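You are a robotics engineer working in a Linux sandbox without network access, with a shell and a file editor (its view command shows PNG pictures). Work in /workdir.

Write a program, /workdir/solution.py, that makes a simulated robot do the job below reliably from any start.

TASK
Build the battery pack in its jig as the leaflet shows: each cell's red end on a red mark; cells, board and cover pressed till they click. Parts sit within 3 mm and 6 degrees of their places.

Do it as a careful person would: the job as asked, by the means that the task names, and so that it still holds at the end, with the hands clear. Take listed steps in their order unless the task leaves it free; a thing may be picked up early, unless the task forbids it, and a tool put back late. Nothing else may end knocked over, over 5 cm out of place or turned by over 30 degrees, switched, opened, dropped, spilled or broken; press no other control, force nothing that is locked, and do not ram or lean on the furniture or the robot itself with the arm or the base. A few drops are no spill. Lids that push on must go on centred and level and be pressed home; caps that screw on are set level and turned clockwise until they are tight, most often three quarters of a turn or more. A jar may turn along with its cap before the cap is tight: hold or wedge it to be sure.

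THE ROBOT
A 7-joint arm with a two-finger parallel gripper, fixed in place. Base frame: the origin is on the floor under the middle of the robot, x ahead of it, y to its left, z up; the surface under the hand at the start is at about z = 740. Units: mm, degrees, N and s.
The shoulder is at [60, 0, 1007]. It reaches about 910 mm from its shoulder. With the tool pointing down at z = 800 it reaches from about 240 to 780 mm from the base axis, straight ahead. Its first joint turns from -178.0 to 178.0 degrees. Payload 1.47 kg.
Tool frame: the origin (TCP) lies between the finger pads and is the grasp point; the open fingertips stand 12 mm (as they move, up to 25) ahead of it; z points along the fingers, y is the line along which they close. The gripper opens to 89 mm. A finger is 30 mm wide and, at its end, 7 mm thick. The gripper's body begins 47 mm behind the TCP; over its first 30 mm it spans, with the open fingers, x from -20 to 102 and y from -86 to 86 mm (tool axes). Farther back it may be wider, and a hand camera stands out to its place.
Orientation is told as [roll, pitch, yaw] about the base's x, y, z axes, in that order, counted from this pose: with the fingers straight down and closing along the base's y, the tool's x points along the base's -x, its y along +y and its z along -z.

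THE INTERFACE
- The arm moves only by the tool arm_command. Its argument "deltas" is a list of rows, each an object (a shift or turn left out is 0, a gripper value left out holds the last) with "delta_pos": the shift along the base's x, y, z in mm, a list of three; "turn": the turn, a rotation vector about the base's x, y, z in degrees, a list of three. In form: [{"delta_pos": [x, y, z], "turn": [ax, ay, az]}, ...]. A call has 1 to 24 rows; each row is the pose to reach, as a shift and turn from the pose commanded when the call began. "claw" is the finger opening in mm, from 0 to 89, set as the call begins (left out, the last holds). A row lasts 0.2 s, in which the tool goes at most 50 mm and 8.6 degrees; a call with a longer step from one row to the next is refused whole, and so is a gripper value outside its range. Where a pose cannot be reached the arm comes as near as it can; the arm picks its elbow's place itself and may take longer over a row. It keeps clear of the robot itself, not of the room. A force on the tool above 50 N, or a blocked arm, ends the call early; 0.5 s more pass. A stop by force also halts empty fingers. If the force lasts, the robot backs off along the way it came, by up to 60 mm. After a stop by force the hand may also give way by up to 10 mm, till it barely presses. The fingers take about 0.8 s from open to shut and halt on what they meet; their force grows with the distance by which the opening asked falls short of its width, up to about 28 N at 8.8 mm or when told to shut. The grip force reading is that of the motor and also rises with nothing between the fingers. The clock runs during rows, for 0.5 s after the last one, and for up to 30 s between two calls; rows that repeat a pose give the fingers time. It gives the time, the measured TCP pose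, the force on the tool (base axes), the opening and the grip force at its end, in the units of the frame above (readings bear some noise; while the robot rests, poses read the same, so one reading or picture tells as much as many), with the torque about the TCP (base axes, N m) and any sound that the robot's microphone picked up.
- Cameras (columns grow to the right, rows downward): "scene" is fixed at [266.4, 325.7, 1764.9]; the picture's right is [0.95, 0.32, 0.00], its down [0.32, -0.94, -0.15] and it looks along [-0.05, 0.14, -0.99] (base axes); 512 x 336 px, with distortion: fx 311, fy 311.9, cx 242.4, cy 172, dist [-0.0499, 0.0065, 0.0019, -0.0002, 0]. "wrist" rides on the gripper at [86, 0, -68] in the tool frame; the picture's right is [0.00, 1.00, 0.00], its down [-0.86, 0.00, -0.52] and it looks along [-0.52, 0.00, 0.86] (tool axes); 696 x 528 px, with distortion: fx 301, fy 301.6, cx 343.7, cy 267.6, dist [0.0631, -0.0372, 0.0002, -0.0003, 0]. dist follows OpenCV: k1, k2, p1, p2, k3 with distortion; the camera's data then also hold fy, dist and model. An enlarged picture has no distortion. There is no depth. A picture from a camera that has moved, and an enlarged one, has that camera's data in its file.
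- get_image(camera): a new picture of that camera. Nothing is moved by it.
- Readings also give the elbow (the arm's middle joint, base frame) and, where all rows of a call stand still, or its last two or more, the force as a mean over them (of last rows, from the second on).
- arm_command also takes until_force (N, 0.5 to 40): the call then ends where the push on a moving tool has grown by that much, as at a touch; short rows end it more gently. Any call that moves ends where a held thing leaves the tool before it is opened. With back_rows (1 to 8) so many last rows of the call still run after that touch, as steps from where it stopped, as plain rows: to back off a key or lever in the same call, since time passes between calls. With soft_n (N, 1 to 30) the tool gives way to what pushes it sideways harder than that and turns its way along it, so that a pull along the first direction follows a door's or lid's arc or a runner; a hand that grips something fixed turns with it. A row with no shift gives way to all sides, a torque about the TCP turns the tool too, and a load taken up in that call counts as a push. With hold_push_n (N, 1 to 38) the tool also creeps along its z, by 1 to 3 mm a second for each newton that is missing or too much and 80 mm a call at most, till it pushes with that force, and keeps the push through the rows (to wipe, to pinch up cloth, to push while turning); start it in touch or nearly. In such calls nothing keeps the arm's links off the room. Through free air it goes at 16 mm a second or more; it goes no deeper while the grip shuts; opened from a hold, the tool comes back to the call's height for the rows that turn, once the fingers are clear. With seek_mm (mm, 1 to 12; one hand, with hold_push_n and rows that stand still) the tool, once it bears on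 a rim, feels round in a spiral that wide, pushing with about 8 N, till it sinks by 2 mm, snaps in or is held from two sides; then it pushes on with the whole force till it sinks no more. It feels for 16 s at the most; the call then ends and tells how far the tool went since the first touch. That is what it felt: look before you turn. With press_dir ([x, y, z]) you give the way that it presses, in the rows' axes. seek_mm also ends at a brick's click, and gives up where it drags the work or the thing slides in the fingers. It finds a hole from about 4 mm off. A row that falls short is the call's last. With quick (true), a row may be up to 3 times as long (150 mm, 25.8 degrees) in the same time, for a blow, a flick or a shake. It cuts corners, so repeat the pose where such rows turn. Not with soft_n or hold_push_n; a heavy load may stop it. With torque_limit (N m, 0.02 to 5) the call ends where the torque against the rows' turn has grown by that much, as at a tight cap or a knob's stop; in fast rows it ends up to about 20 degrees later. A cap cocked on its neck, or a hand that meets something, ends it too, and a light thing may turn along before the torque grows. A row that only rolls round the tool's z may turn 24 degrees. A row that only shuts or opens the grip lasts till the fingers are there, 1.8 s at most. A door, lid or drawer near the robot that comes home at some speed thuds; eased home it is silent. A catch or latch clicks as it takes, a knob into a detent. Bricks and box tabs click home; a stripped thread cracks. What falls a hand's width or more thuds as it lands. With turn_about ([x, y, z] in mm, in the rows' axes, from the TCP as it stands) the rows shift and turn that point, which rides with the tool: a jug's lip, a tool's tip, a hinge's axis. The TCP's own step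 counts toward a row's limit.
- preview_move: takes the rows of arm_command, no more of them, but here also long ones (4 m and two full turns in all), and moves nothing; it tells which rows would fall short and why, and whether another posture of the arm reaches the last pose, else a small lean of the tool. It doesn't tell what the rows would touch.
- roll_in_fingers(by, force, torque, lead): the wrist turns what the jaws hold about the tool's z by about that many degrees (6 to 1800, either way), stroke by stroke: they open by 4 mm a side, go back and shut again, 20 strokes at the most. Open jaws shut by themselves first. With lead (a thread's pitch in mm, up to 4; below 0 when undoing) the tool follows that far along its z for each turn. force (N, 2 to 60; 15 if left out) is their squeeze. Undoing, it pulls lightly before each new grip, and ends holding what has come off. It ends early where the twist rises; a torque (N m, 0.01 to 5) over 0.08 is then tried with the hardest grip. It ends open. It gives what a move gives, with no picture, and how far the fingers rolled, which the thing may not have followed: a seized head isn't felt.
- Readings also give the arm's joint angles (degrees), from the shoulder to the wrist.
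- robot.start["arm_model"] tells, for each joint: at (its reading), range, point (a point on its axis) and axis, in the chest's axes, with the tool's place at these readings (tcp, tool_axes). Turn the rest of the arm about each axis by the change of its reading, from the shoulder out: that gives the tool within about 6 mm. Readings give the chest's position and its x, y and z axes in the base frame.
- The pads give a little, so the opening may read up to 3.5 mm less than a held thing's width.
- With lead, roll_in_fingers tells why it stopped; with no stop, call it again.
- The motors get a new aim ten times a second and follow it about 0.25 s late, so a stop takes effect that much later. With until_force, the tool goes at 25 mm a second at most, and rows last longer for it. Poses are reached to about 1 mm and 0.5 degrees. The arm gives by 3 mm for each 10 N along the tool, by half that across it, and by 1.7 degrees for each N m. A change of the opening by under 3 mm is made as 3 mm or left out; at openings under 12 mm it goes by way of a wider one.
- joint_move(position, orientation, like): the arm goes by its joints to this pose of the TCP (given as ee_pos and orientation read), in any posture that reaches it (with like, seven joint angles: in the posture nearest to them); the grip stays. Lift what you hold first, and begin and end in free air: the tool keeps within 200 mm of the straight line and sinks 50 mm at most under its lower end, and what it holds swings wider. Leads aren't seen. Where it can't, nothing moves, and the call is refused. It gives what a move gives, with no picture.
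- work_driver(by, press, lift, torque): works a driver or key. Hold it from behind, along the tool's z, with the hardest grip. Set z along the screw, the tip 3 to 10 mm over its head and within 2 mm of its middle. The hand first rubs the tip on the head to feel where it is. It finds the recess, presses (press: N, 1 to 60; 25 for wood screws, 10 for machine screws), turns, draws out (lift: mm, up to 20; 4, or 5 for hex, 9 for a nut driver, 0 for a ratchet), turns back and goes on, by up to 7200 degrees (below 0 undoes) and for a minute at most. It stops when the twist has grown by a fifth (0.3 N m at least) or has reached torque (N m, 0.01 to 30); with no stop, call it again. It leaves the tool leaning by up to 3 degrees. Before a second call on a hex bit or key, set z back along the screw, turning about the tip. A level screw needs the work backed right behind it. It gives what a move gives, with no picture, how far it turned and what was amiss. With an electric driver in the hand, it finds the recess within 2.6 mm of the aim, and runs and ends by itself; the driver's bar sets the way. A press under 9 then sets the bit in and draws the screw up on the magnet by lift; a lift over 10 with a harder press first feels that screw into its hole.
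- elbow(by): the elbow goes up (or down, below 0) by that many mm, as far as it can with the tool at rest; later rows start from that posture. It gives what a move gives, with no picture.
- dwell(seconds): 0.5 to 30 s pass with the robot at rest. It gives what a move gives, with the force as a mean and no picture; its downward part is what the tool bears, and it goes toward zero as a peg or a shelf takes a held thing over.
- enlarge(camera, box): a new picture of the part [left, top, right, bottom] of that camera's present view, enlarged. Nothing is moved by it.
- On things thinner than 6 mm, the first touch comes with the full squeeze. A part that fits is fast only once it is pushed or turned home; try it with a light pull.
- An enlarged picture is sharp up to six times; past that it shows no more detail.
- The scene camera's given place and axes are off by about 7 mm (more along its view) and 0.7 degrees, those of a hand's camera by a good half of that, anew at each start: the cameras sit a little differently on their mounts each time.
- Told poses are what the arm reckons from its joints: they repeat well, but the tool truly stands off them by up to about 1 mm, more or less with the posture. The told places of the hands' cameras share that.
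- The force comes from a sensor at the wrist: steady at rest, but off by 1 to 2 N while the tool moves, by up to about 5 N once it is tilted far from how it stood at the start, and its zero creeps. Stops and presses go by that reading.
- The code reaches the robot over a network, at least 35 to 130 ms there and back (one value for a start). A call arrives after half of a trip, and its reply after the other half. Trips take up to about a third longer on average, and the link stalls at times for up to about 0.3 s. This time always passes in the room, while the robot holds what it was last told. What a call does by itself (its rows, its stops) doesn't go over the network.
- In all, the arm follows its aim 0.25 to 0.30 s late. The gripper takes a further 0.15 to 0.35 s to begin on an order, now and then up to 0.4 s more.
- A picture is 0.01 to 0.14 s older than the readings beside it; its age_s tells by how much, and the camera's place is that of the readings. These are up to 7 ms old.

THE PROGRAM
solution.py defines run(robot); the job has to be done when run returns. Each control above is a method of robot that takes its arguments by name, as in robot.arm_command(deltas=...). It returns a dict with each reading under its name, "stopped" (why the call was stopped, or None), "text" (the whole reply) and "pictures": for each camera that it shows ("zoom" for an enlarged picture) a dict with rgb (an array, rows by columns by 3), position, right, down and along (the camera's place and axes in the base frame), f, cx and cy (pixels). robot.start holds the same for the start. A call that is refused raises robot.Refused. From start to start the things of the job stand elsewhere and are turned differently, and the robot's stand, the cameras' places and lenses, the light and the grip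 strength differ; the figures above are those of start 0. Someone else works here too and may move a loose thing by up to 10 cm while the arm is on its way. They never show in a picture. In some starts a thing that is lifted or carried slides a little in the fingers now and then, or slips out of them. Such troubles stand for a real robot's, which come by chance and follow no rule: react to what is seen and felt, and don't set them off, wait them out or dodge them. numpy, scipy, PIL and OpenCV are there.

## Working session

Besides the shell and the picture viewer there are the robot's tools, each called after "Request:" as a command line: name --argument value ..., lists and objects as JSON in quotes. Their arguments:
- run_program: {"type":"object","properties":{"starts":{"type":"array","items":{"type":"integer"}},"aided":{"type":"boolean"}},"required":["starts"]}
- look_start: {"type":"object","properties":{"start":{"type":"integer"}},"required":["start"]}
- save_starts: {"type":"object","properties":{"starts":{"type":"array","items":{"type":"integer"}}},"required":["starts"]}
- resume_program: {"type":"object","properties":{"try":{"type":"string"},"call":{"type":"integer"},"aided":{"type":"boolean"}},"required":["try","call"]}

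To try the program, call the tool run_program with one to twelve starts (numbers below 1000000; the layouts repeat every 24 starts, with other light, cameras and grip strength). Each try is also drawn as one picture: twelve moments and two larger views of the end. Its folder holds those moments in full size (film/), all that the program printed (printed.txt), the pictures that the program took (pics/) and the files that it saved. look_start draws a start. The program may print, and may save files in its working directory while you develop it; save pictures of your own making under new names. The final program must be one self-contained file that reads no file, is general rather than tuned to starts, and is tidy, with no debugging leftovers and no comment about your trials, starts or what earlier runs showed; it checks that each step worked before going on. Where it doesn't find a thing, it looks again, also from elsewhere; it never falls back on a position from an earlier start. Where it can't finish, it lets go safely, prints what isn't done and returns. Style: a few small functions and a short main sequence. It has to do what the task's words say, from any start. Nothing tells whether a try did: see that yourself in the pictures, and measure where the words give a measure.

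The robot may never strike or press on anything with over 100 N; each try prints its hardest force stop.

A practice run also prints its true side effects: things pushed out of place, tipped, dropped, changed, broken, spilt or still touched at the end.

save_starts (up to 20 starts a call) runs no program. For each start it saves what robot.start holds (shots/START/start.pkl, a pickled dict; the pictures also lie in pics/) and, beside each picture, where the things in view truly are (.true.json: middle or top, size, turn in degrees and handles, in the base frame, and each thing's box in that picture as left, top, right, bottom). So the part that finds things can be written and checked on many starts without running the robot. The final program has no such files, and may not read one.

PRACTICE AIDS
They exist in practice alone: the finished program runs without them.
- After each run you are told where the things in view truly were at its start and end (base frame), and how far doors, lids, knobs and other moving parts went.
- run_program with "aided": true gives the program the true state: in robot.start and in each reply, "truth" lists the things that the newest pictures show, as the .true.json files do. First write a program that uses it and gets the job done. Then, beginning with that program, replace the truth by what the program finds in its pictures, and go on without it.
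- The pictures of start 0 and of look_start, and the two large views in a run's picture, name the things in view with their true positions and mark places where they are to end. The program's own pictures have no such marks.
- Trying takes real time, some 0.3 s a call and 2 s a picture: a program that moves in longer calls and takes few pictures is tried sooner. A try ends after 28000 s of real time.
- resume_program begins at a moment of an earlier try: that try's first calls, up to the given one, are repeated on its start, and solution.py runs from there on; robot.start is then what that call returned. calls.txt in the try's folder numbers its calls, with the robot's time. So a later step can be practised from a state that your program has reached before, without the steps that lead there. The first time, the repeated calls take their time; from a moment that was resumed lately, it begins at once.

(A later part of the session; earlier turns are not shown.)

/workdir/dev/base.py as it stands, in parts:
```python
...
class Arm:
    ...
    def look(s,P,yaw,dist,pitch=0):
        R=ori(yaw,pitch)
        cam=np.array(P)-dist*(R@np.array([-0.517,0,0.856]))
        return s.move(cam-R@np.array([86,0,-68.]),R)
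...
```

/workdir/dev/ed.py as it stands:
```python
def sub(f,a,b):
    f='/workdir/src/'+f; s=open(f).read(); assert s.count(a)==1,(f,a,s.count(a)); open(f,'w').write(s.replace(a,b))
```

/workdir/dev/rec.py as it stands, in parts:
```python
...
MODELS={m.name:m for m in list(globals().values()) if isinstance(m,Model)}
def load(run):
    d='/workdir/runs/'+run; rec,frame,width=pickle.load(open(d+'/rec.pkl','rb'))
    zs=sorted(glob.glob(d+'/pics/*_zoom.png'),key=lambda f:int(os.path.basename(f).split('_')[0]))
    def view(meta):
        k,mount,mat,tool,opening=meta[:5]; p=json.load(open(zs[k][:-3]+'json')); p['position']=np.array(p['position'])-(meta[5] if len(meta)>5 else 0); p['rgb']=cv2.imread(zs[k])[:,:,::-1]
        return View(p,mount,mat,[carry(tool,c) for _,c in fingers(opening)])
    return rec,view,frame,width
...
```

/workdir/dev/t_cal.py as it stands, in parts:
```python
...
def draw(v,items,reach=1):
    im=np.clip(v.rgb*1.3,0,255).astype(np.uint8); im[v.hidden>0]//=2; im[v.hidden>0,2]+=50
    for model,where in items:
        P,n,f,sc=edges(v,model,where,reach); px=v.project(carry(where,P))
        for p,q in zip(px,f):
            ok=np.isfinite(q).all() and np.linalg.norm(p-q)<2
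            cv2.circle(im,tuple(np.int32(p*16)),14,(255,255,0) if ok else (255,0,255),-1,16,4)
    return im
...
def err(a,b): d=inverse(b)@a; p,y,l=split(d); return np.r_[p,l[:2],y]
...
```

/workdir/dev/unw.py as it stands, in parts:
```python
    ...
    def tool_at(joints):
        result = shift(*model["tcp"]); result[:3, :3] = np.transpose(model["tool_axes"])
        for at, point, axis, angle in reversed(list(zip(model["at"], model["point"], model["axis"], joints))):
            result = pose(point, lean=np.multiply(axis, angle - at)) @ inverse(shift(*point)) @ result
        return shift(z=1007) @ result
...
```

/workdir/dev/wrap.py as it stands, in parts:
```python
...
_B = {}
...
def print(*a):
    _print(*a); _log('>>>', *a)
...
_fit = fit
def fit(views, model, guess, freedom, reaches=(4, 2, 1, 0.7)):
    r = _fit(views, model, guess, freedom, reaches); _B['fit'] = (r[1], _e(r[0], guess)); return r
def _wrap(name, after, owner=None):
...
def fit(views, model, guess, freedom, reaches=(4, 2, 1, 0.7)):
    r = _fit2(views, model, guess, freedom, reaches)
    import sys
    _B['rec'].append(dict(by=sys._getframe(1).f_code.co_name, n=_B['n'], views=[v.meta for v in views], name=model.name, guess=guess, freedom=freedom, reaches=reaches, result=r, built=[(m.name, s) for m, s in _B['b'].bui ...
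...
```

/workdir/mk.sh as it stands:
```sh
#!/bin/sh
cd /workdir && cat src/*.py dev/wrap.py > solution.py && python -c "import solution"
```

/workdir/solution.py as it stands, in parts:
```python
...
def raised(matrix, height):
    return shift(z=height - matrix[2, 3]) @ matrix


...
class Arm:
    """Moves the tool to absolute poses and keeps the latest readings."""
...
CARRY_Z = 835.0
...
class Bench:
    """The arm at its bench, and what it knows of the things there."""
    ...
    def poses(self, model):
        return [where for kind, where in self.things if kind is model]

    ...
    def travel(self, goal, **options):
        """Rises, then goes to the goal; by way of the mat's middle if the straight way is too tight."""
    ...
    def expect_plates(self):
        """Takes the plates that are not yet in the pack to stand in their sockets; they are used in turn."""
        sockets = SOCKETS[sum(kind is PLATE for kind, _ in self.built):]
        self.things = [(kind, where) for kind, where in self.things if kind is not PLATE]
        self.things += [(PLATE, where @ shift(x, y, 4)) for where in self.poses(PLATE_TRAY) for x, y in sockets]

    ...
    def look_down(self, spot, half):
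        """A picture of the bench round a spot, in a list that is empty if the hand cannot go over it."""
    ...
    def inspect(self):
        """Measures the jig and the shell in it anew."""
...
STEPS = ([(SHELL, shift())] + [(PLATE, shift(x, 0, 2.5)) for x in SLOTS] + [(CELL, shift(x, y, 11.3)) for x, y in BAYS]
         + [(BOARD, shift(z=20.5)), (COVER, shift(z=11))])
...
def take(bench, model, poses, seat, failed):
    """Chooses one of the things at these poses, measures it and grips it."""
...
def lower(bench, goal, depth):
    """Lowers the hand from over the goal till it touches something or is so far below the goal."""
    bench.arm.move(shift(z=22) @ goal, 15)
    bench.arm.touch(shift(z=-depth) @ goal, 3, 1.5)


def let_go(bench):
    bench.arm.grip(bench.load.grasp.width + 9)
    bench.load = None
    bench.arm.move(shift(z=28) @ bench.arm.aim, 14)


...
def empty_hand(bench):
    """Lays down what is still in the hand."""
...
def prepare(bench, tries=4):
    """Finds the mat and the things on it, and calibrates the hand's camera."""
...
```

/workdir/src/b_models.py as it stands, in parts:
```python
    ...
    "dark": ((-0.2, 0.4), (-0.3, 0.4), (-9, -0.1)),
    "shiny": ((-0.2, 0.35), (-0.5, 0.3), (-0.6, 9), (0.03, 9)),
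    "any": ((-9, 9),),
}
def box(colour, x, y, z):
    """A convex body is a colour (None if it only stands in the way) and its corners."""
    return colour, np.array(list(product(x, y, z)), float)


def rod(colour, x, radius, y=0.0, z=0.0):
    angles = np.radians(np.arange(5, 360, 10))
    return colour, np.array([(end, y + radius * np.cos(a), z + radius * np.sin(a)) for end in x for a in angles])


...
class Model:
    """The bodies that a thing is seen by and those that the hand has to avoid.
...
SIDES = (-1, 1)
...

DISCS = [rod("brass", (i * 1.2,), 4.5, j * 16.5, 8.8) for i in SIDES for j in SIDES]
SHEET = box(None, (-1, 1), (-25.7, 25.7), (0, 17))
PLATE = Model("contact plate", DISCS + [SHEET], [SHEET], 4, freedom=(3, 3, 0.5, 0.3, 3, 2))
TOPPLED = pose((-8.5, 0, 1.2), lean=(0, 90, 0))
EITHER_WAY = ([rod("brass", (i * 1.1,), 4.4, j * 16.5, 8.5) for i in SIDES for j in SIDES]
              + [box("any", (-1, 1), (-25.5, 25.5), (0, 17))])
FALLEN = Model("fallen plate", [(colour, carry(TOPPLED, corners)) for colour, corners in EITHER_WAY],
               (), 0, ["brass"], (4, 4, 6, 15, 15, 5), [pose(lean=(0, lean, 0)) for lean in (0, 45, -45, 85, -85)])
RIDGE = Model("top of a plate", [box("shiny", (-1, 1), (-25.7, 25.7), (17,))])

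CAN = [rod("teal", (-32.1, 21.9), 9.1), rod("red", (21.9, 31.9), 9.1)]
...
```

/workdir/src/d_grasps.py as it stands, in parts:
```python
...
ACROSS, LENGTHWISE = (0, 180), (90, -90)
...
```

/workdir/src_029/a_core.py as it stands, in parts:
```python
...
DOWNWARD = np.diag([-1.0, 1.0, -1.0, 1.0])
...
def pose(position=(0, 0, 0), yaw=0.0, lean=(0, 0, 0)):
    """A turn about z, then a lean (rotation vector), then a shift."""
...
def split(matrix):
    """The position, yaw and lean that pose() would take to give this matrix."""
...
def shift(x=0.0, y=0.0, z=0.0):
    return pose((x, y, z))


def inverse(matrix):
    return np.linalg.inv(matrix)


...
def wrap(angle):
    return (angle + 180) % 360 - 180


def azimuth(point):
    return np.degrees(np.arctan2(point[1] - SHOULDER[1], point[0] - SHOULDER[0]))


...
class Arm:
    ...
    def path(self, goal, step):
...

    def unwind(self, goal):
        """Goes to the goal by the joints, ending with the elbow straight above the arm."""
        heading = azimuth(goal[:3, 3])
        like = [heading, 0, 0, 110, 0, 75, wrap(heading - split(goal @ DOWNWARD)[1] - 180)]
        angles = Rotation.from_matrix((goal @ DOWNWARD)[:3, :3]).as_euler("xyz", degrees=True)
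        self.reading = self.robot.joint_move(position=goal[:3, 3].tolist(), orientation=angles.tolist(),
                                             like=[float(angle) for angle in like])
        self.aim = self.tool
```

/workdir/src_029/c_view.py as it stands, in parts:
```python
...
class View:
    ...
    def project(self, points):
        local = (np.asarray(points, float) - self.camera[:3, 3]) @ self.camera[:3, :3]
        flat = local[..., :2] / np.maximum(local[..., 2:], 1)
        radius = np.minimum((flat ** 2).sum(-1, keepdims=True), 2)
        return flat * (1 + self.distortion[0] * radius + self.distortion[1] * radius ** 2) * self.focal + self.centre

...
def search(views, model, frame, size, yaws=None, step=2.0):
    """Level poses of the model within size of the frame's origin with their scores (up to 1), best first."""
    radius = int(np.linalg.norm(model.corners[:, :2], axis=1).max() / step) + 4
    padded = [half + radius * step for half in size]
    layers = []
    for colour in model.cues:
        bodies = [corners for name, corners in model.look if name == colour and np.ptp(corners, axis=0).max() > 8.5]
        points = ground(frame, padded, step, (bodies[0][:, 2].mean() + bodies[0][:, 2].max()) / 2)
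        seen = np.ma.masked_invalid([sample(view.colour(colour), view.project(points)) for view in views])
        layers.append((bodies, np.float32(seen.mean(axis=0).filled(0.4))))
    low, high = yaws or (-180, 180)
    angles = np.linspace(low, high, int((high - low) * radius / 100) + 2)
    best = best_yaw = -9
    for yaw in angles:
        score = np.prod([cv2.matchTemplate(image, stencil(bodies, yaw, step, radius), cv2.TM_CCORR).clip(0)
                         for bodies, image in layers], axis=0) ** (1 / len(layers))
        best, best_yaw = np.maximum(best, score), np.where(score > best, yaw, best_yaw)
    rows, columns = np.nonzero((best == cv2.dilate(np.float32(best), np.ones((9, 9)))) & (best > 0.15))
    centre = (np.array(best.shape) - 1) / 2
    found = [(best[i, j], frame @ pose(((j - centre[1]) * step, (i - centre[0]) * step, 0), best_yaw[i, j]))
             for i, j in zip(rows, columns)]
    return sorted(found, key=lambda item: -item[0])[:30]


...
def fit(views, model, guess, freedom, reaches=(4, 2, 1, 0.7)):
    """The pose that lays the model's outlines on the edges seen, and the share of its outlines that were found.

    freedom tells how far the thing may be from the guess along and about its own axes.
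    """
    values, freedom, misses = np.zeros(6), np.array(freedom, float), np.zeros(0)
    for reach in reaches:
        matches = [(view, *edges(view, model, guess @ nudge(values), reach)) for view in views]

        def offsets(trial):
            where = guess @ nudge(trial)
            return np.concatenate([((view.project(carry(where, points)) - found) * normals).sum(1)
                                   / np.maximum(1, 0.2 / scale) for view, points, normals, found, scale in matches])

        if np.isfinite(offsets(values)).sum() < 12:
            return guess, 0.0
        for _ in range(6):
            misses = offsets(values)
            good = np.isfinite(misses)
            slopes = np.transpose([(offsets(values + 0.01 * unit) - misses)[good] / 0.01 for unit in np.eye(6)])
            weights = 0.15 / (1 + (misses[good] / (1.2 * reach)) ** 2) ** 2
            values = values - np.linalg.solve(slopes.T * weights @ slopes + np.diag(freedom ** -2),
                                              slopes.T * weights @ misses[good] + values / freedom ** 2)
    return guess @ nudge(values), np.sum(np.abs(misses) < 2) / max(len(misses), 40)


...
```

```bash
cd /workdir; cp -r src src_043; cd dev; python - <<'EOF'
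from ed import sub
# --- arm
sub('a_core.py','''    def unwind(self, goal):
        """Goes to the goal by the joints, ending with the elbow straight above the arm."""
        heading = azimuth(goal[:3, 3])
        like = [heading, 0, 0, 110, 0, 75, wrap(heading - split(goal @ DOWNWARD)[1] - 180)]
        angles = Rotation.from_matrix((goal @ DOWNWARD)[:3, :3]).as_euler("xyz", degrees=True)
        self.reading = self.robot.joint_move(position=goal[:3, 3].tolist(), orientation=angles.tolist(),
                                             like=[float(angle) for angle in like])
        self.aim = self.tool
''','''    def tool_at(self, joints):
        model = self.robot.start["arm_model"]
        result = shift(*model["tcp"])
        result[:3, :3] = np.transpose(model["tool_axes"])
        for at, point, axis, angle in reversed(list(zip(model["at"], model["point"], model["axis"], joints))):
            result = pose(point, lean=np.multiply(axis, angle - at)) @ inverse(shift(*point)) @ result
        return shift(*self.robot.start["chest position"]) @ result

    def swing(self, goal, joints):
        """Goes to the goal by the joints, in the posture nearest to these angles."""
        angles = Rotation.from_matrix((goal @ DOWNWARD)[:3, :3]).as_euler("xyz", degrees=True)
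        self.reading = self.robot.joint_move(position=goal[:3, 3].tolist(), orientation=angles.tolist(),
                                             like=[float(angle) for angle in joints])
        self.aim = self.tool

    def unwind(self, goal):
        """Brings the elbow straight above the arm, at the goal or, step by step, near it."""
        heading = azimuth(goal[:3, 3])
        plain = [heading, 0, 0, 110, 0, 75, wrap(heading - split(goal @ DOWNWARD)[1] - 180)]
        try:
            self.swing(goal, plain)
        except self.robot.Refused:
            for joints in np.linspace(self.reading["joint angles"], plain, 17)[1:]:
                self.swing(self.tool_at(joints), joints)
''')
# --- models
sub('b_models.py','''    "shiny": ((-0.2, 0.35), (-0.5, 0.3), (-0.6, 9), (0.03, 9)),
''','')
sub('b_models.py','''DISCS = [rod("brass", (i * 1.2,), 4.5, j * 16.5, 8.8) for i in SIDES for j in SIDES]
SHEET = box(None, (-1, 1), (-25.7, 25.7), (0, 17))
PLATE = Model("contact plate", DISCS + [SHEET], [SHEET], 4, freedom=(3, 3, 0.5, 0.3, 3, 2))
TOPPLED = pose((-8.5, 0, 1.2), lean=(0, 90, 0))
EITHER_WAY = ([rod("brass", (i * 1.1,), 4.4, j * 16.5, 8.5) for i in SIDES for j in SIDES]
              + [box("any", (-1, 1), (-25.5, 25.5), (0, 17))])
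''','''DISCS = [rod("brass", (x,), radius, side * 16.5, 8.8) for x, radius in ((-1.1, 4.5), (1.1, 4)) for side in SIDES]
SHEET = box(None, (-1, 1), (-25.5, 25.5), (0, 17))
PLATE = Model("contact plate", DISCS + [SHEET], [SHEET], 4, freedom=(3, 3, 0.5, 0.3, 3, 2))
WHOLE_PLATE = Model("whole plate", DISCS + [("any", SHEET[1])])
TOPPLED = pose((-8.5, 0, 1.2), lean=(0, 90, 0))
EITHER_WAY = [rod("brass", (i * 1.1,), 4.25, j * 16.5, 8.5) for i in SIDES for j in SIDES] + [("any", SHEET[1])]
''')
sub('b_models.py','''RIDGE = Model("top of a plate", [box("shiny", (-1, 1), (-25.7, 25.7), (17,))])
''','')
sub('c_view.py','def fit(views, model, guess, freedom, reaches=(4, 2, 1, 0.7)):','def fit(views, model, guess, freedom, reaches=(4, 2, 1, 0.7), tolerance=2):')
sub('c_view.py','np.sum(np.abs(misses) < 2) /','np.sum(np.abs(misses) < tolerance) /')
EOF
python - <<'EOF'
import pickle
print(list(pickle.load(open('/workdir/shots/4/start.pkl','rb')).keys()))
EOF
cd /workdir; sed -i 's/def fit(views, model, guess, freedom, reaches=(4, 2, 1, 0.7)):/def fit(views, model, guess, freedom, reaches=(4, 2, 1, 0.7), tolerance=2):/; s/_fit(views, model, guess, freedom, reaches)/_fit(views, model, guess, freedom, reaches, tolerance)/; s/_fit2(views, model, guess, freedom, reaches)/_fit2(views, model, guess, freedom, reaches, tolerance)/' dev/wrap.py; ./mk.sh; cd dev; cat > t_updown3.py <<'EOF'
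from rec import *
import glob,os
from multiprocessing import Pool
def job(run):
    run=os.path.basename(run); rec,view,frame,width=load(run); out=[]
    last={}
    for r in rec:
        if r['by'] in('<listcomp>','locate') and r['name']=='fallen plate' and r['reaches'][-1]==0.7 and r['result'][1]>.5 and len(r['views'])==5:
            if r['n'] not in last or r['by']=='locate' or r['result'][1]>last[r['n']]['result'][1]: last[r['n']]=r
    for n,r in last.items():
        V=[view(m) for m in r['views']]; place=r['result'][0]; s='%s %d t%2.0f'%(run[4:],n,np.degrees(np.arccos(abs(place[2,2]))))
        for v in (V[:3],V[3:],V):
            R=[fit(v,WHOLE_PLATE,place@pose(yaw=e)@TOPPLED@pose(yaw=f),(2,2,2,2,2,2),(1,.7,.5),0.75)[1] for e in ACROSS for f in ACROSS]
            s+=' | %d '%np.argmax(R)+' '.join('%.2f'%x for x in R)
        out.append(s)
    return '\n'.join(out)
with Pool(6) as p: print('\n'.join(p.map(job,sorted(glob.glob('/workdir/runs/043_start*')))))
EOF
python t_updown3.py
```

```text
['stopped', 'text', 't', 'ee_pos', 'orientation', 'force', 'moment', 'gripper_width', 'grip_force', 'joint angles', 'elbow', 'chest position', 'chest axes', 'pictures', 'arm_model']
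start13 214 t14 | 1 0.40 0.72 0.42 0.63 | 1 0.45 0.67 0.50 0.50 | 1 0.37 0.51 0.36 0.49
start13 287 t14 | 3 0.42 0.59 0.43 0.66 | 1 0.41 0.60 0.47 0.55 | 3 0.40 0.45 0.35 0.57
start13 353 t13 | 3 0.45 0.56 0.38 0.64 | 3 0.54 0.49 0.48 0.79 | 3 0.40 0.46 0.34 0.63
start13 414 t13 | 1 0.39 0.65 0.38 0.56 | 1 0.47 0.60 0.45 0.50 | 1 0.37 0.57 0.40 0.51
start13 571 t11 | 1 0.43 0.57 0.36 0.50 | 1 0.49 0.62 0.49 0.49 | 1 0.42 0.50 0.39 0.49
start13 650 t 0 | 2 0.51 0.47 0.54 0.41 | 0 0.58 0.46 0.56 0.45 | 2 0.47 0.44 0.56 0.37
start20 164 t 0 | 1 0.35 0.66 0.44 0.63 | 1 0.35 0.36 0.36 0.36 | 1 0.32 0.45 0.34 0.43
start20 324 t 0 | 3 0.37 0.44 0.34 0.56 | 3 0.30 0.33 0.27 0.33 | 3 0.31 0.38 0.24 0.46
start20 516 t 0 | 1 0.29 0.49 0.32 0.45 | 3 0.51 0.58 0.43 0.73 | 3 0.36 0.49 0.31 0.65
start22 173 t11 | 1 0.38 0.63 0.38 0.57 | 1 0.55 0.64 0.50 0.58 | 1 0.42 0.60 0.40 0.44
start22 328 t10 | 3 0.50 0.58 0.45 0.78 | 1 0.48 0.58 0.45 0.56 | 3 0.43 0.54 0.40 0.63
start22 391 t12 | 1 0.42 0.71 0.33 0.63 | 1 0.41 0.55 0.40 0.49 | 3 0.38 0.55 0.31 0.57
start22 456 t11 | 3 0.39 0.58 0.29 0.67 | 1 0.42 0.56 0.40 0.45 | 3 0.40 0.52 0.33 0.59
start22 516 t11 | 3 0.45 0.53 0.46 0.72 | 3 0.45 0.55 0.48 0.62 | 3 0.45 0.46 0.48 0.66
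start22 576 t10 | 3 0.45 0.50 0.38 0.69 | 3 0.46 0.61 0.44 0.68 | 3 0.36 0.52 0.39 0.63
start22 636 t 1 | 3 0.23 0.34 0.26 0.36 | 3 0.19 0.25 0.24 0.26 | 3 0.21 0.29 0.28 0.30
start22 694 t 9 | 1 0.35 0.53 0.43 0.51 | 3 0.39 0.39 0.37 0.60 | 1 0.34 0.44 0.40 0.41
start4 168 t 0 | 2 0.41 0.34 0.46 0.29 | 2 0.57 0.33 0.59 0.43 | 2 0.46 0.35 0.47 0.30
start4 234 t 0 | 2 0.57 0.44 0.64 0.49 | 2 0.62 0.39 0.64 0.48 | 2 0.50 0.42 0.54 0.41
start4 309 t 0 | 2 0.35 0.28 0.46 0.25 | 2 0.36 0.29 0.56 0.39 | 2 0.33 0.26 0.38 0.27
start4 368 t 0 | 2 0.27 0.34 0.49 0.32 | 0 0.52 0.44 0.43 0.39 | 2 0.40 0.33 0.46 0.32
start4 432 t 0 | 2 0.38 0.36 0.50 0.32 | 2 0.40 0.44 0.58 0.37 | 2 0.37 0.29 0.54 0.28
start4 491 t 0 | 2 0.33 0.36 0.48 0.32 | 2 0.63 0.54 0.75 0.39 | 0 0.41 0.28 0.39 0.30
start4 642 t 0 | 3 0.50 0.54 0.45 0.70 | 0 0.38 0.31 0.36 0.32 | 3 0.33 0.39 0.28 0.51
start7 164 t 0 | 3 0.34 0.40 0.38 0.49 | 3 0.33 0.40 0.36 0.45 | 1 0.32 0.40 0.33 0.39
start7 341 t 0 | 3 0.40 0.37 0.44 0.53 | 3 0.50 0.45 0.51 0.67 | 3 0.44 0.41 0.45 0.58
start7 492 t12 | 2 0.25 0.31 0.32 0.29 | 1 0.37 0.53 0.41 0.50 | 3 0.29 0.37 0.37 0.38
start9 164 t 3 | 3 0.39 0.42 0.33 0.55 | 1 0.49 0.51 0.46 0.46 | 3 0.39 0.48 0.34 0.50
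start9 327 t 1 | 0 0.46 0.45 0.36 0.44 | 1 0.39 0.72 0.44 0.44 | 3 0.34 0.41 0.35 0.42
start9 482 t 0 | 2 0.45 0.40 0.64 0.32 | 2 0.49 0.54 0.73 0.40 | 2 0.42 0.44 0.60 0.38
start9 619 t 0 | 2 0.41 0.46 0.68 0.35 | 2 0.46 0.43 0.64 0.33 | 2 0.34 0.40 0.59 0.34
start9 730 t 0 | 2 0.48 0.33 0.54 0.36 | 2 0.64 0.48 0.73 0.41 | 2 0.42 0.33 0.52 0.33
start9 914 t 0 | 3 0.45 0.51 0.35 0.69 | 3 0.51 0.43 0.49 0.66 | 3 0.32 0.39 0.30 0.43
```

```bash
cd /workdir/dev; cat > t_updown4.py <<'EOF'
from rec import *
import glob,os
from multiprocessing import Pool
BOXM=Model('b',[FALLEN.look[-1]]); DM=Model('d',FALLEN.look[:-1]+[(None,FALLEN.look[-1][1])])
def job(run):
    run=os.path.basename(run); rec,view,frame,width=load(run); out=[]
    last={}
    for r in rec:
        if r['by'] in('<listcomp>','locate') and r['name']=='fallen plate' and r['reaches'][-1]==0.7 and r['result'][1]>.5 and len(r['views'])==5:
            if r['n'] not in last or r['by']=='locate' or r['result'][1]>last[r['n']]['result'][1]: last[r['n']]=r
    for n,r in last.items():
        V=[view(m) for m in r['views']]; place=r['result'][0]; s='%s %d t%2.0f'%(run[4:],n,np.degrees(np.arccos(abs(place[2,2]))))
        w=fit(V[:3],FALLEN,place,FALLEN.freedom)[0]
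        R=[fit(V[:3],WHOLE_PLATE,w@pose(yaw=e)@TOPPLED@pose(yaw=f),(2,2,2,2,2,2),(1,.7,.5),0.75)[1] for e in ACROSS for f in ACROSS]
        s+=' | %d '%np.argmax(R)+' '.join('%.2f'%x for x in R)+' | '
        for v in V:
            a,b=(fit([v],m,w,(2,2,.01,.01,.01,.01),(1.5,1,.7))[0] for m in (BOXM,DM))
            s+=' %5.2f'%(inverse(a)@b)[0,3]
        out.append(s)
    return '\n'.join(out)
with Pool(6) as p: print('\n'.join(p.map(job,sorted(glob.glob('/workdir/runs/043_start*')))))
EOF
python t_updown4.py
```

```text
start13 214 t14 | 3 0.49 0.70 0.38 0.78 |  -0.11 -0.04 -0.05  0.26 -0.63
start13 287 t14 | 3 0.41 0.56 0.43 0.61 |  -0.12  0.04 -0.19 -0.10 -0.31
start13 353 t13 | 3 0.47 0.60 0.38 0.69 |   0.01 -0.05 -0.08 -0.13 -0.35
start13 414 t13 | 3 0.46 0.63 0.46 0.73 |  -0.09  0.07 -0.12  0.07  0.09
start13 571 t11 | 1 0.44 0.57 0.36 0.50 |   0.31  0.11 -0.05 -0.19  0.18
start13 650 t 0 | 0 0.56 0.42 0.44 0.41 |   0.04 -0.16  0.58 -0.18  0.02
start20 164 t 0 | 1 0.47 0.73 0.50 0.48 |   0.34  0.22 -0.16 -0.19 -0.16
start20 324 t 0 | 3 0.44 0.38 0.38 0.60 |  -0.30  0.02 -0.25 -0.12 -0.54
start20 516 t 0 | 3 0.39 0.39 0.32 0.59 |   0.02 -0.03 -0.25 -0.27 -0.28
start22 173 t11 | 3 0.54 0.53 0.48 0.75 |  -0.30  0.01  0.01 -0.46  0.04
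start22 328 t10 | 3 0.51 0.59 0.42 0.79 |  -0.36  0.10 -0.24 -0.11  0.31
start22 391 t12 | 3 0.47 0.56 0.49 0.72 |  -0.44  0.02 -0.18 -0.65 -0.18
start22 456 t11 | 3 0.50 0.49 0.33 0.67 |   0.07  0.09 -0.28 -0.02  0.18
start22 516 t11 | 3 0.52 0.47 0.44 0.72 |  -0.40 -0.01 -0.26 -0.20 -0.06
start22 576 t10 | 3 0.47 0.56 0.49 0.69 |  -0.45  0.06 -0.25 -0.12 -0.06
start22 636 t 1 | 3 0.51 0.56 0.46 0.71 |  -0.43  0.15 -0.15 -0.13 -0.08
start22 694 t 9 | 3 0.51 0.51 0.49 0.69 |  -0.39 -0.02 -0.28 -0.09 -0.07
start4 168 t 0 | 0 0.57 0.35 0.44 0.41 |   0.18 -0.33 -0.44 -0.37  0.53
start4 234 t 0 | 0 0.61 0.45 0.54 0.48 |  -0.05 -0.34  0.16 -0.20  0.02
start4 309 t 0 | 0 0.54 0.44 0.41 0.42 |  -0.01 -0.29  0.59  1.38 -0.74
start4 368 t 0 | 0 0.51 0.35 0.48 0.31 |   0.11 -0.23 -0.30  1.08 -0.05
start4 432 t 0 | 0 0.45 0.38 0.43 0.34 |  -0.06 -0.25 -0.27  0.46 -0.68
start4 491 t 0 | 0 0.46 0.30 0.37 0.34 |   0.31 -0.23 -0.30  0.60  1.04
start4 642 t 0 | 3 0.49 0.50 0.47 0.70 |  -0.23 -0.03 -0.21  0.19 -1.00
start7 164 t 0 | 3 0.37 0.40 0.34 0.52 |  -0.19 -0.01 -0.28 -0.01 -0.56
start7 341 t 0 | 3 0.46 0.43 0.37 0.63 |  -0.26 -0.01 -0.20 -0.23 -0.22
start7 492 t12 | 3 0.46 0.55 0.49 0.72 |  -0.46 -0.33 -0.63 -0.21 -0.39
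start9 164 t 3 | 3 0.46 0.46 0.44 0.59 |  -0.11 -0.01 -0.29  0.10 -0.40
start9 327 t 1 | 3 0.48 0.55 0.44 0.71 |  -0.27  0.21 -0.45 -0.09 -0.26
start9 482 t 0 | 2 0.52 0.39 0.52 0.41 |   0.02 -0.24 -0.44 -0.09 -0.15
start9 619 t 0 | 2 0.49 0.41 0.52 0.45 |  -0.28 -0.22  0.59  0.25 -0.83
start9 730 t 0 | 0 0.59 0.32 0.52 0.38 |   0.40  0.24  0.18  0.34  0.00
start9 914 t 0 | 3 0.44 0.40 0.41 0.69 |  -0.36  0.02 -0.17 -0.04 -0.16
```

```bash
cd /workdir/dev; python - <<'EOF'
s=open('t_updown4.py').read()
i=s.index("        R=[fit("); j=s.index("        out.append(s)")
s=s[:i]+'''        for tol,fr in ((.5,2),(.75,2),(1,2),(.75,.3)):
            R=[np.mean([fit([v],WHOLE_PLATE,w@pose(yaw=e)@TOPPLED@pose(yaw=f),(fr,2,2,fr,fr,fr),(1,.7,.5),tol)[1] for v in V[:3]]) for e in ACROSS for f in ACROSS]
            s+=' | %d %.2f'%(np.argmax(R),np.diff(np.sort(R))[-1])
'''+s[j:]
open('t_updown5.py','w').write(s)
EOF
python t_updown5.py
```

```text
start13 214 t14 | 3 0.07 | 3 0.07 | 3 0.08 | 3 0.04
start13 287 t14 | 3 0.17 | 3 0.19 | 3 0.23 | 3 0.21
start13 353 t13 | 3 0.18 | 3 0.17 | 3 0.13 | 3 0.16
start13 414 t13 | 3 0.20 | 3 0.17 | 3 0.14 | 3 0.17
start13 571 t11 | 1 0.03 | 1 0.03 | 1 0.06 | 1 0.14
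start13 650 t 0 | 0 0.07 | 0 0.11 | 0 0.07 | 0 0.11
start20 164 t 0 | 1 0.13 | 1 0.18 | 1 0.22 | 1 0.16
start20 324 t 0 | 3 0.17 | 3 0.19 | 3 0.17 | 3 0.16
start20 516 t 0 | 3 0.09 | 3 0.14 | 3 0.13 | 3 0.13
start22 173 t11 | 3 0.13 | 3 0.16 | 3 0.23 | 3 0.14
start22 328 t10 | 3 0.16 | 3 0.19 | 3 0.22 | 3 0.20
start22 391 t12 | 3 0.13 | 3 0.12 | 3 0.11 | 3 0.21
start22 456 t11 | 3 0.10 | 3 0.17 | 3 0.24 | 3 0.21
start22 516 t11 | 3 0.16 | 3 0.24 | 3 0.27 | 3 0.22
start22 576 t10 | 3 0.08 | 3 0.16 | 3 0.17 | 3 0.19
start22 636 t 1 | 3 0.10 | 3 0.10 | 3 0.09 | 3 0.14
start22 694 t 9 | 3 0.16 | 3 0.20 | 3 0.21 | 3 0.17
start4 168 t 0 | 0 0.03 | 0 0.01 | 2 0.03 | 2 0.00
start4 234 t 0 | 0 0.04 | 0 0.02 | 0 0.05 | 0 0.03
start4 309 t 0 | 0 0.09 | 0 0.12 | 0 0.12 | 0 0.11
start4 368 t 0 | 0 0.02 | 2 0.04 | 2 0.06 | 2 0.04
start4 432 t 0 | 0 0.01 | 0 0.01 | 2 0.01 | 2 0.01
start4 491 t 0 | 0 0.03 | 2 0.01 | 2 0.03 | 0 0.01
start4 642 t 0 | 3 0.21 | 3 0.22 | 3 0.22 | 3 0.19
start7 164 t 0 | 3 0.16 | 3 0.17 | 3 0.16 | 3 0.20
start7 341 t 0 | 3 0.14 | 3 0.15 | 3 0.16 | 3 0.16
start7 492 t12 | 3 0.19 | 3 0.22 | 3 0.22 | 3 0.21
start9 164 t 3 | 3 0.09 | 3 0.19 | 3 0.23 | 3 0.19
start9 327 t 1 | 3 0.17 | 3 0.22 | 3 0.24 | 3 0.20
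start9 482 t 0 | 0 0.02 | 2 0.00 | 2 0.02 | 0 0.00
start9 619 t 0 | 0 0.06 | 0 0.07 | 0 0.06 | 0 0.09
start9 730 t 0 | 0 0.02 | 0 0.02 | 0 0.01 | 0 0.02
start9 914 t 0 | 3 0.17 | 3 0.23 | 3 0.23 | 3 0.25
```

```bash
cd /workdir/dev; cat > t_updown6.py <<'EOF'
from rec import *
import glob,os
from multiprocessing import Pool
hs=(8.0,8.2,8.4,8.6,8.8,9.0,9.2)
def M(h,r,x=1.1): return Model('p',[rod("brass",(-x,),r,j*16.5,h) for j in SIDES]+[rod("brass",(x,),4,j*16.5,h) for j in SIDES]+[("any",SHEET[1])])
def job(run):
    run=os.path.basename(run); rec,view,frame,width=load(run); out=[]
    for r in rec:
        if r['by']=='sits' and r['name']=='top of a plate' and r['result'][1]>.4:
            v=[view(m) for m in r['views']]; place=r['result'][0]
            out.append([[fit(v,M(h,rr),place,(1,1,.5,.5,.5,1),(1,.7,.5),.75)[1] for h in hs] for rr in (4.3,4.4,4.5,4.6)])
    return out
def job2(run):
    run=os.path.basename(run); rec,view,frame,width=load(run); out=[]; last={}
    for r in rec:
        if r['by'] in('<listcomp>','locate') and r['name']=='fallen plate' and r['reaches'][-1]==0.7 and r['result'][1]>.5 and len(r['views'])==5: last[r['n']]=r
    for n,r in last.items():
        V=[view(m) for m in r['views']]; w=fit(V[:3],FALLEN,r['result'][0],FALLEN.freedom)[0]
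        f=lambda m,e,f:np.mean([fit([v],m,w@pose(yaw=e)@TOPPLED@pose(yaw=f),(2,)*6,(1,.7,.5),.75)[1] for v in V[:3]])
        if max(f(WHOLE_PLATE,e,0) for e in ACROSS)>max(f(WHOLE_PLATE,e,180) for e in ACROSS):
            out.append('%s %d '%(run,n)+str(np.array([[f(M(h,rr),0,0) for h in hs] for rr in (4.4,4.5)]).ravel()))
    return '\n'.join(out)
with Pool(8) as p:
    print(np.mean(sum(p.map(job,sorted(glob.glob('/workdir/runs/034_start*'))),[]),axis=0))
    print('\n'.join(p.map(job2,sorted(glob.glob('/workdir/runs/043_start*')))))
EOF
python t_updown6.py
```

```text
[[0.47 0.51 0.51 0.46 0.39 0.33 0.31]
 [0.54 0.55 0.54 0.47 0.41 0.36 0.32]
 [0.6  0.61 0.61 0.54 0.46 0.39 0.32]
 [0.58 0.59 0.56 0.52 0.42 0.34 0.31]]
043_start13 650 [0.52 0.61 0.66 0.63 0.64 0.65 0.58 0.52 0.56 0.61 0.62 0.66 0.62 0.57]


043_start4 168 [0.64 0.65 0.59 0.58 0.59 0.56 0.49 0.59 0.59 0.59 0.59 0.6  0.54 0.46]
043_start4 234 [0.52 0.71 0.68 0.69 0.69 0.59 0.58 0.48 0.67 0.7  0.76 0.7  0.57 0.57]
043_start4 309 [0.45 0.55 0.59 0.61 0.62 0.64 0.58 0.44 0.54 0.56 0.62 0.65 0.61 0.57]
043_start4 368 [0.56 0.6  0.65 0.6  0.59 0.59 0.56 0.51 0.54 0.61 0.62 0.51 0.55 0.51]
043_start4 432 [0.57 0.64 0.64 0.58 0.6  0.61 0.59 0.56 0.55 0.61 0.52 0.56 0.52 0.52]
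043_start4 491 [0.57 0.6  0.6  0.57 0.6  0.64 0.6  0.54 0.53 0.56 0.58 0.53 0.6  0.54]

043_start9 482 [0.54 0.6  0.64 0.62 0.64 0.62 0.58 0.51 0.55 0.55 0.59 0.55 0.63 0.55]
043_start9 619 [0.55 0.6  0.54 0.54 0.57 0.6  0.57 0.5  0.47 0.51 0.51 0.54 0.52 0.53]
043_start9 730 [0.56 0.56 0.56 0.64 0.63 0.52 0.59 0.53 0.57 0.52 0.61 0.58 0.5  0.58]
```

```bash
cd /workdir; cat > dev/topple.py <<'EOF'

def run(robot):
    global _F
    _F = open('log.txt', 'w')
    bench = Bench(Arm(robot)); prepare(bench); bench.expect_plates(); out = []
    bench.inspect()
    for k, where in enumerate(bench.poses(PLATE)):
        try:
            take(bench, PLATE, [where], STEPS[2][1], [])
            sign = (1, -1, -1, 1)[k]
            spot = bench.jig @ pose(((-60, -20, 20, 60)[k] * 1.2, 0, 0), (0, 0, 20, -20)[k])
            goal = spot @ pose(lean=(0, sign * 28, 0)) @ inverse(bench.load.hold)
            bench.travel(raised(goal, CARRY_Z)); lower(bench, goal, 2); let_go(bench)
            flat = spot @ pose((sign * 9, 0, 0), 0 if sign > 0 else 180)
            views = [v for yaw in (0, 180, 90, -90) for v in bench.look_down(flat @ pose(yaw=yaw), 45)]
            out.append((flat, sign, [v.meta for v in views]))
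        except Trouble as t: print(t); empty_hand(bench)
    _pickle.dump(out, open('out.pkl', 'wb'))
    _pickle.dump((_B['rec'], _B['b'].frame, _B['b'].width), open('rec.pkl', 'wb'))
EOF
cat src/*.py dev/wrap.py dev/topple.py > solution.py
```

```text
(no output)
```

Request:
run_program --starts '[8,9,13]'

```text
start 8: the program ran to its end; ended at 256 s after 194 calls; force stops 0; side effects: none; picture: runs/052_start8/film.png
truly, at the start (base frame, mm): battery jig middle [110.0, 545.0, 749.0], turned 0.0 degrees; battery shell middle [43.0, 408.0, 756.0], turned 2.0 degrees; contact plate middle [292.0, 604.0, 753.0], turned 0.0 degrees; contact plate middle [334.0, 604.0, 753.0], turned 0.0 degrees; contact plate middle [376.0, 604.0, 753.0], turned 0.0 degrees; contact plate middle [418.0, 604.0, 753.0], turned 0.0 degrees; protection board middle [454.0, 704.0, 746.0], turned 20.0 degrees; battery cover middle [45.0, 321.0, 751.0], turned 2.0 degrees; lithium cell middle [166.0, 644.0, 749.0], turned -106.0 degrees; lithium cell middle [355.0, 328.0, 753.0], turned 180.0 degrees; lithium cell middle [442.0, 311.0, 749.0], turned -132.0 degrees; lithium cell middle [491.0, 469.0, 749.0], turned -62.0 degrees; lithium cell middle [365.0, 425.0, 753.0], turned 83.0 degrees; lithium cell middle [495.0, 566.0, 749.0], turned 127.0 degrees; print key middle [-160.0, 667.0, 831.0], slid to -0.0 (shut 0.0, open 2.0); label printer middle [-188.0, 705.0, 802.0], turned 0.0 degrees
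truly, at the end (base frame, mm): battery jig middle [110.0, 545.0, 749.0], turned 0.0 degrees; battery shell middle [43.0, 408.0, 756.0], turned 2.0 degrees; contact plate middle [46.0, 545.0, 753.0], turned 89.0 degrees; contact plate middle [79.0, 546.0, 753.0], turned -91.0 degrees; contact plate middle [127.0, 543.0, 753.0], turned -91.0 degrees; contact plate middle [188.0, 542.0, 753.0], turned 89.0 degrees; protection board middle [454.0, 704.0, 746.0], turned 20.0 degrees; battery cover middle [45.0, 321.0, 751.0], turned 2.0 degrees; lithium cell middle [166.0, 644.0, 749.0], turned -106.0 degrees; lithium cell middle [355.0, 328.0, 753.0], turned 180.0 degrees; lithium cell middle [442.0, 311.0, 749.0], turned -132.0 degrees; lithium cell middle [491.0, 469.0, 749.0], turned -62.0 degrees; lithium cell middle [365.0, 425.0, 753.0], turned 83.0 degrees; lithium cell middle [495.0, 566.0, 749.0], turned 127.0 degrees; plate tray middle [355.0, 572.0, 746.0], turned 0.0 degrees; cell tray middle [305.0, 380.0, 747.0], turned 0.0 degrees
truly, parts that move: print key slides from 0 (shut) to 2 (open) mm: -0 at the start, -0 to -0 on the way, -0 at the end

start 9: the program ran to its end; ended at 250 s after 195 calls; force stops 1, the hardest at 50 N; side effects: none; picture: runs/052_start9/film.png
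truly, at the start (base frame, mm): battery jig middle [10.0, 595.0, 749.0], turned 0.0 degrees; battery shell middle [-81.0, 473.0, 756.0], turned -1.0 degrees; contact plate middle [199.0, 644.0, 753.0], turned 5.0 degrees; contact plate middle [241.0, 648.0, 753.0], turned 5.0 degrees; contact plate middle [283.0, 651.0, 753.0], turned 5.0 degrees; contact plate middle [324.0, 655.0, 753.0], turned 5.0 degrees; protection board middle [390.0, 583.0, 746.0], turned 83.0 degrees; battery cover middle [-82.0, 385.0, 751.0], turned -1.0 degrees; lithium cell middle [80.0, 383.0, 749.0], turned -84.0 degrees; lithium cell middle [255.0, 378.0, 753.0], turned -180.0 degrees; lithium cell middle [155.0, 430.0, 753.0], turned -180.0 degrees; lithium cell middle [372.0, 393.0, 749.0], turned 84.0 degrees; lithium cell middle [249.0, 450.0, 753.0], turned -115.0 degrees; lithium cell middle [71.0, 492.0, 749.0], turned -87.0 degrees; shell tray middle [-81.0, 429.0, 743.0], turned -1.0 degrees; cell tray middle [205.0, 430.0, 747.0], turned 0.0 degrees
truly, at the end (base frame, mm): battery jig middle [10.0, 595.0, 749.0], turned 0.0 degrees; battery shell middle [-81.0, 473.0, 756.0], turned -1.0 degrees; contact plate middle [-54.0, 595.0, 753.0], turned 89.0 degrees; contact plate middle [-22.0, 595.0, 753.0], turned -91.0 degrees; contact plate middle [26.0, 592.0, 753.0], turned -91.0 degrees; contact plate middle [90.0, 592.0, 753.0], turned 89.0 degrees; protection board middle [390.0, 583.0, 746.0], turned 83.0 degrees; battery cover middle [-82.0, 385.0, 751.0], turned -1.0 degrees; lithium cell middle [80.0, 383.0, 749.0], turned -84.0 degrees; lithium cell middle [255.0, 378.0, 753.0], turned -180.0 degrees; lithium cell middle [155.0, 430.0, 753.0], turned -180.0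 degrees; lithium cell middle [372.0, 393.0, 749.0], turned 84.0 degrees; lithium cell middle [249.0, 450.0, 753.0], turned -115.0 degrees; lithium cell middle [71.0, 492.0, 749.0], turned -87.0 degrees; plate tray middle [264.0, 618.0, 746.0], turned 5.0 degrees; cell tray middle [205.0, 430.0, 747.0], turned 0.0 degrees

start 13: the program ran to its end; ended at 209 s after 171 calls; force stops 0; side effects: none; picture: runs/052_start13/film.png
truly, at the start (base frame, mm): battery jig middle [495.0, -10.0, 749.0], turned -90.0 degrees; battery shell middle [378.0, 73.0, 756.0], turned -85.0 degrees; contact plate middle [554.0, -192.0, 753.0], turned -90.0 degrees; contact plate middle [554.0, -234.0, 753.0], turned -90.0 degrees; contact plate middle [554.0, -276.0, 753.0], turned -90.0 degrees; contact plate middle [554.0, -318.0, 753.0], turned -90.0 degrees; protection board middle [357.0, -365.0, 746.0], turned -175.0 degrees; battery cover middle [290.0, 66.0, 751.0], turned -85.0 degrees; lithium cell middle [472.0, -393.0, 749.0], turned 112.0 degrees; lithium cell middle [312.0, -269.0, 753.0], turned 112.0 degrees; lithium cell middle [334.0, -147.0, 753.0], turned 92.0 degrees; lithium cell middle [250.0, -347.0, 749.0], turned 107.0 degrees; lithium cell middle [528.0, -392.0, 749.0], turned -111.0 degrees; lithium cell middle [389.0, -245.0, 753.0], turned 92.0 degrees; plate tray middle [522.0, -255.0, 746.0], turned -90.0 degrees; cell tray middle [336.0, -197.0, 747.0], turned -88.0 degrees
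truly, at the end (base frame, mm): battery jig middle [495.0, -10.0, 749.0], turned -90.0 degrees; battery shell middle [378.0, 73.0, 756.0], turned -85.0 degrees; contact plate middle [495.0, 53.0, 753.0], turned 0.0 degrees; contact plate middle [554.0, -234.0, 753.0], turned -90.0 degrees; contact plate middle [492.0, -27.0, 753.0], turned 180.0 degrees; contact plate middle [489.0, -101.0, 753.0], turned -1.0 degrees; protection board middle [357.0, -365.0, 746.0], turned -175.0 degrees; battery cover middle [290.0, 66.0, 751.0], turned -85.0 degrees; lithium cell middle [472.0, -393.0, 749.0], turned 112.0 degrees; lithium cell middle [312.0, -269.0, 753.0], turned 112.0 degrees; lithium cell middle [334.0, -147.0, 753.0], turned 92.0 degrees; lithium cell middle [250.0, -347.0, 749.0], turned 107.0 degrees; lithium cell middle [389.0, -245.0, 753.0], turned 92.0 degrees; plate tray middle [522.0, -255.0, 746.0], turned -90.0 degrees; cell tray middle [336.0, -197.0, 747.0], turned -88.0 degrees; battery leaflet middle [738.0, -146.0, 873.0], turned -99.0 degrees
truly, parts that move: print key slides from 0 (shut) to 2 (open) mm: -0 at the start, -0 to -0 on the way, -0 at the end
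a move was stopped: stopped in row 1: the held thing left the tool; the commanded pose is now the measured one
```

```bash
cd /workdir; ./mk.sh; cd dev; cat > t_updown7.py <<'EOF'
from rec import *
from multiprocessing import Pool
hs=(7.9,8.2,8.5,8.8,9.1)
def M(h,x=1.1): return Model('p',[rod("brass",(-x,),4.5,j*16.5,h) for j in SIDES]+[rod("brass",(x,),4,j*16.5,h) for j in SIDES]+[("any",SHEET[1])])
def job(run):
    rec,view,frame,width=load(run); out=[]; ims=[]
    for flat,sign,metas in pickle.load(open('/workdir/runs/%s/out.pkl'%run,'rb')):
        V=[view(m) for m in metas]
        g=search(V,FALLEN,flat,(20,20),(-25,25),1.5)[0][1]
        w,sh=fit(V,FALLEN,g,FALLEN.freedom)
        P=w@TOPPLED@pose(yaw=0 if sign>0 else 180)
        S=np.array([[fit([v],M(h),P,(2,)*6,(1,.7,.5),.75)[1] for h in hs] for v in V])
        out.append('%s %d %.2f yaw %.0f '%(run,sign,sh,err(w,flat)[5])+str(S.mean(0))+' per view '+str([hs[i] for i in S.argmax(1)]))
        for v in V:
            im=draw(v,[(M(8.8),fit([v],M(8.8),P,(2,)*6,(1,.7,.5),.75)[0])]); c=np.int32(v.project(w[:3,3]))
            ims.append(cv2.resize(cv2.copyMakeBorder(im,200,200,200,200,0)[c[1]+50:c[1]+350,c[0]+50:c[0]+350,::-1],(380,380)))
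    if run.endswith('8'): cv2.imwrite('/workdir/pics/a.png',np.vstack([np.hstack(ims[i:i+4]) for i in (0,4)]))
    return '\n'.join(out)
with Pool(3) as p: print('\n'.join(p.map(job,['052_start8','052_start9','052_start13'])))
EOF
python t_updown7.py
```

```text
multiprocessing.pool.RemoteTraceback: 
"""
Traceback (most recent call last):
  File "/workdir/dev/t_updown7.py", line 9, in job
    g=search(V,FALLEN,flat,(20,20),(-25,25),1.5)[0][1]
      ~~~~~~^^^^^^^^^^^^^^^^^^^^^^^^^^^^^^^^^^^^
  File "/workdir/src/c_view.py", line 85, in search
    points = ground(frame, padded, step, (bodies[0][:, 2].mean() + bodies[0][:, 2].max()) / 2)
                                          ~~~~~~^^^
IndexError: list index out of range
"""

The above exception was the direct cause of the following exception:

Traceback (most recent call last):
  File "/workdir/dev/t_updown7.py", line 19, in <module>
    with Pool(3) as p: print('\n'.join(p.map(job,['052_start8','052_start9','052_start13'])))
                                       ~~~~~^^^^^^^^^^^^^^^^^^^^^^^^^^^^^^^^^^^^^^^^^^^^^^^
IndexError: list index out of range
```

View /workdir/pics/a.png

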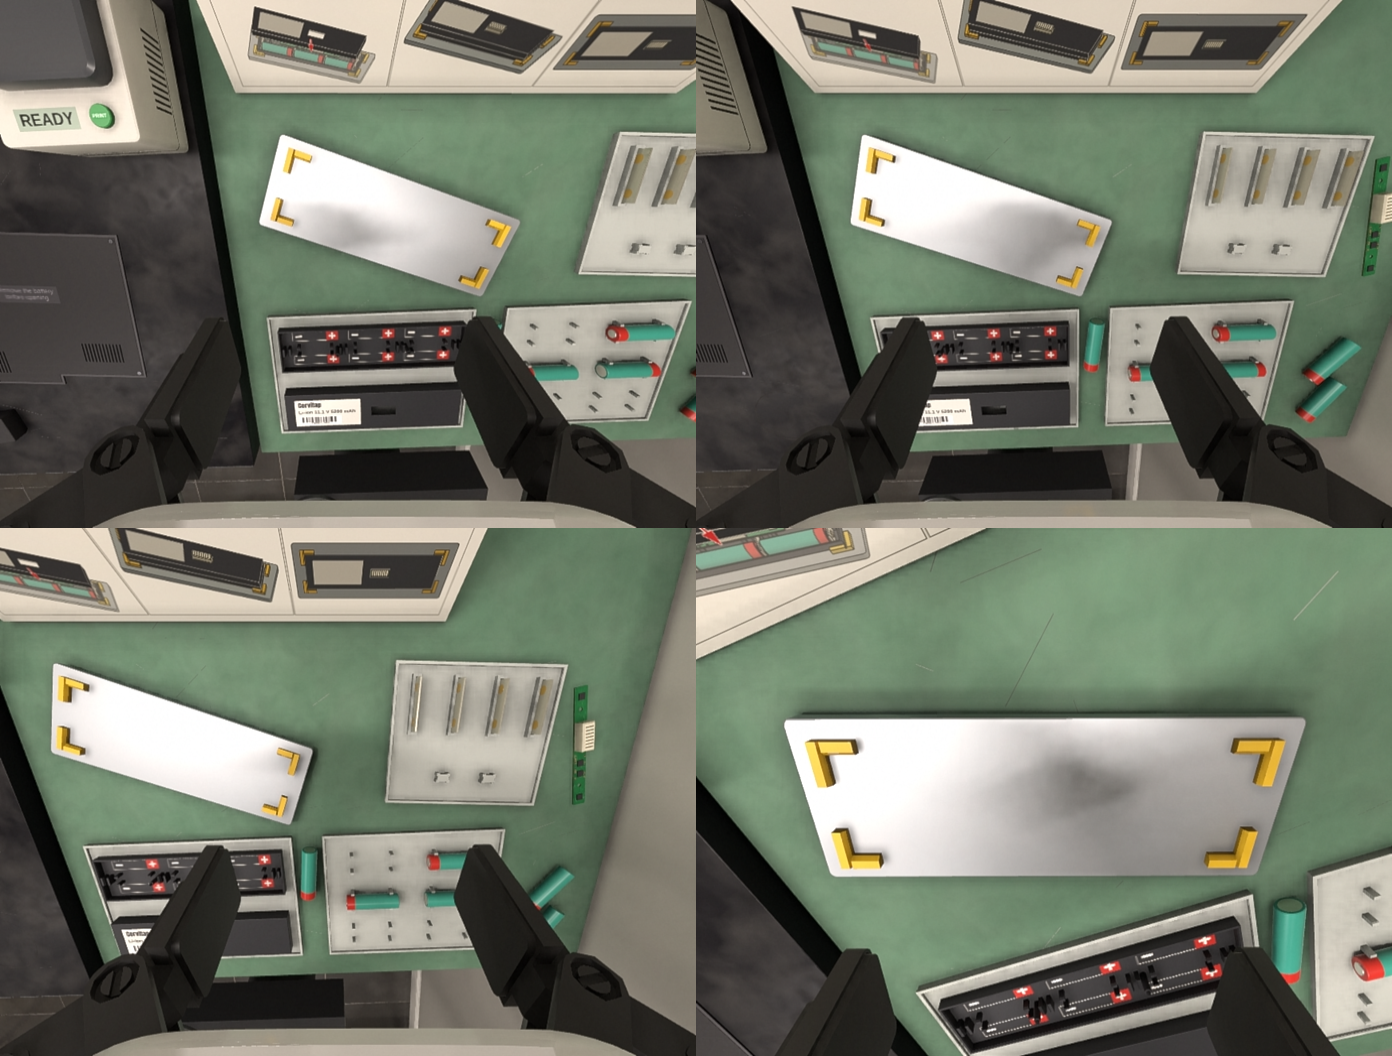

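```bash
cd /workdir/dev; python - <<'EOF'
from ed import sub
sub('c_view.py',' if name == colour and np.ptp(corners, axis=0).max() > 8.5]',' if name == colour]')
from rec import *
for m in MODELS.values():
    print(m.name,[c for c,k in m.look if c in m.cues and np.ptp(k,axis=0).max()<=8.5])
EOF
python t_updown7.py
```

```text
jig []
shell []
marks []
contact plate ['brass', 'brass']
whole plate ['brass', 'brass']
fallen plate ['brass', 'brass', 'brass', 'brass']
cell []
board []
tumbled board []
cover []
shell tray []
cell tray []
plate tray []
leaflet []
page []
052_start8 1 0.62 yaw -0 [0.42 0.63 0.59 0.54 0.43] per view [8.2, 7.9, 8.2, 8.2]
052_start8 -1 0.75 yaw -0 [0.42 0.53 0.63 0.63 0.44] per view [8.5, 8.5, 8.8, 8.5]
052_start8 -1 0.80 yaw 0 [0.45 0.49 0.63 0.72 0.54] per view [9.1, 8.8, 8.8, 8.8]
052_start8 1 0.69 yaw 0 [0.42 0.63 0.61 0.5  0.38] per view [8.2, 7.9, 8.2, 8.2]
052_start9 1 0.73 yaw 0 [0.47 0.64 0.56 0.5  0.4 ] per view [8.2, 8.2, 8.2, 8.2]
052_start9 -1 0.78 yaw 0 [0.39 0.5  0.61 0.63 0.48] per view [8.8, 8.8, 8.8, 8.5]
052_start9 -1 0.86 yaw -0 [0.45 0.53 0.65 0.68 0.51] per view [8.5, 8.8, 8.8, 8.8]
052_start9 1 0.74 yaw 0 [0.46 0.69 0.65 0.52 0.42] per view [8.2, 7.9, 8.5, 8.2]
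052_start13 1 0.85 yaw -0 [0.47 0.7  0.68 0.54 0.44] per view [8.2, 8.2, 8.5, 8.2]
052_start13 -1 0.87 yaw 0 [0.44 0.53 0.69 0.67 0.51] per view [8.5, 8.8, 8.5, 8.5]
052_start13 1 0.82 yaw -6 [0.49 0.7  0.67 0.57 0.43] per view [8.2, 8.2, 8.2, 8.5]
```

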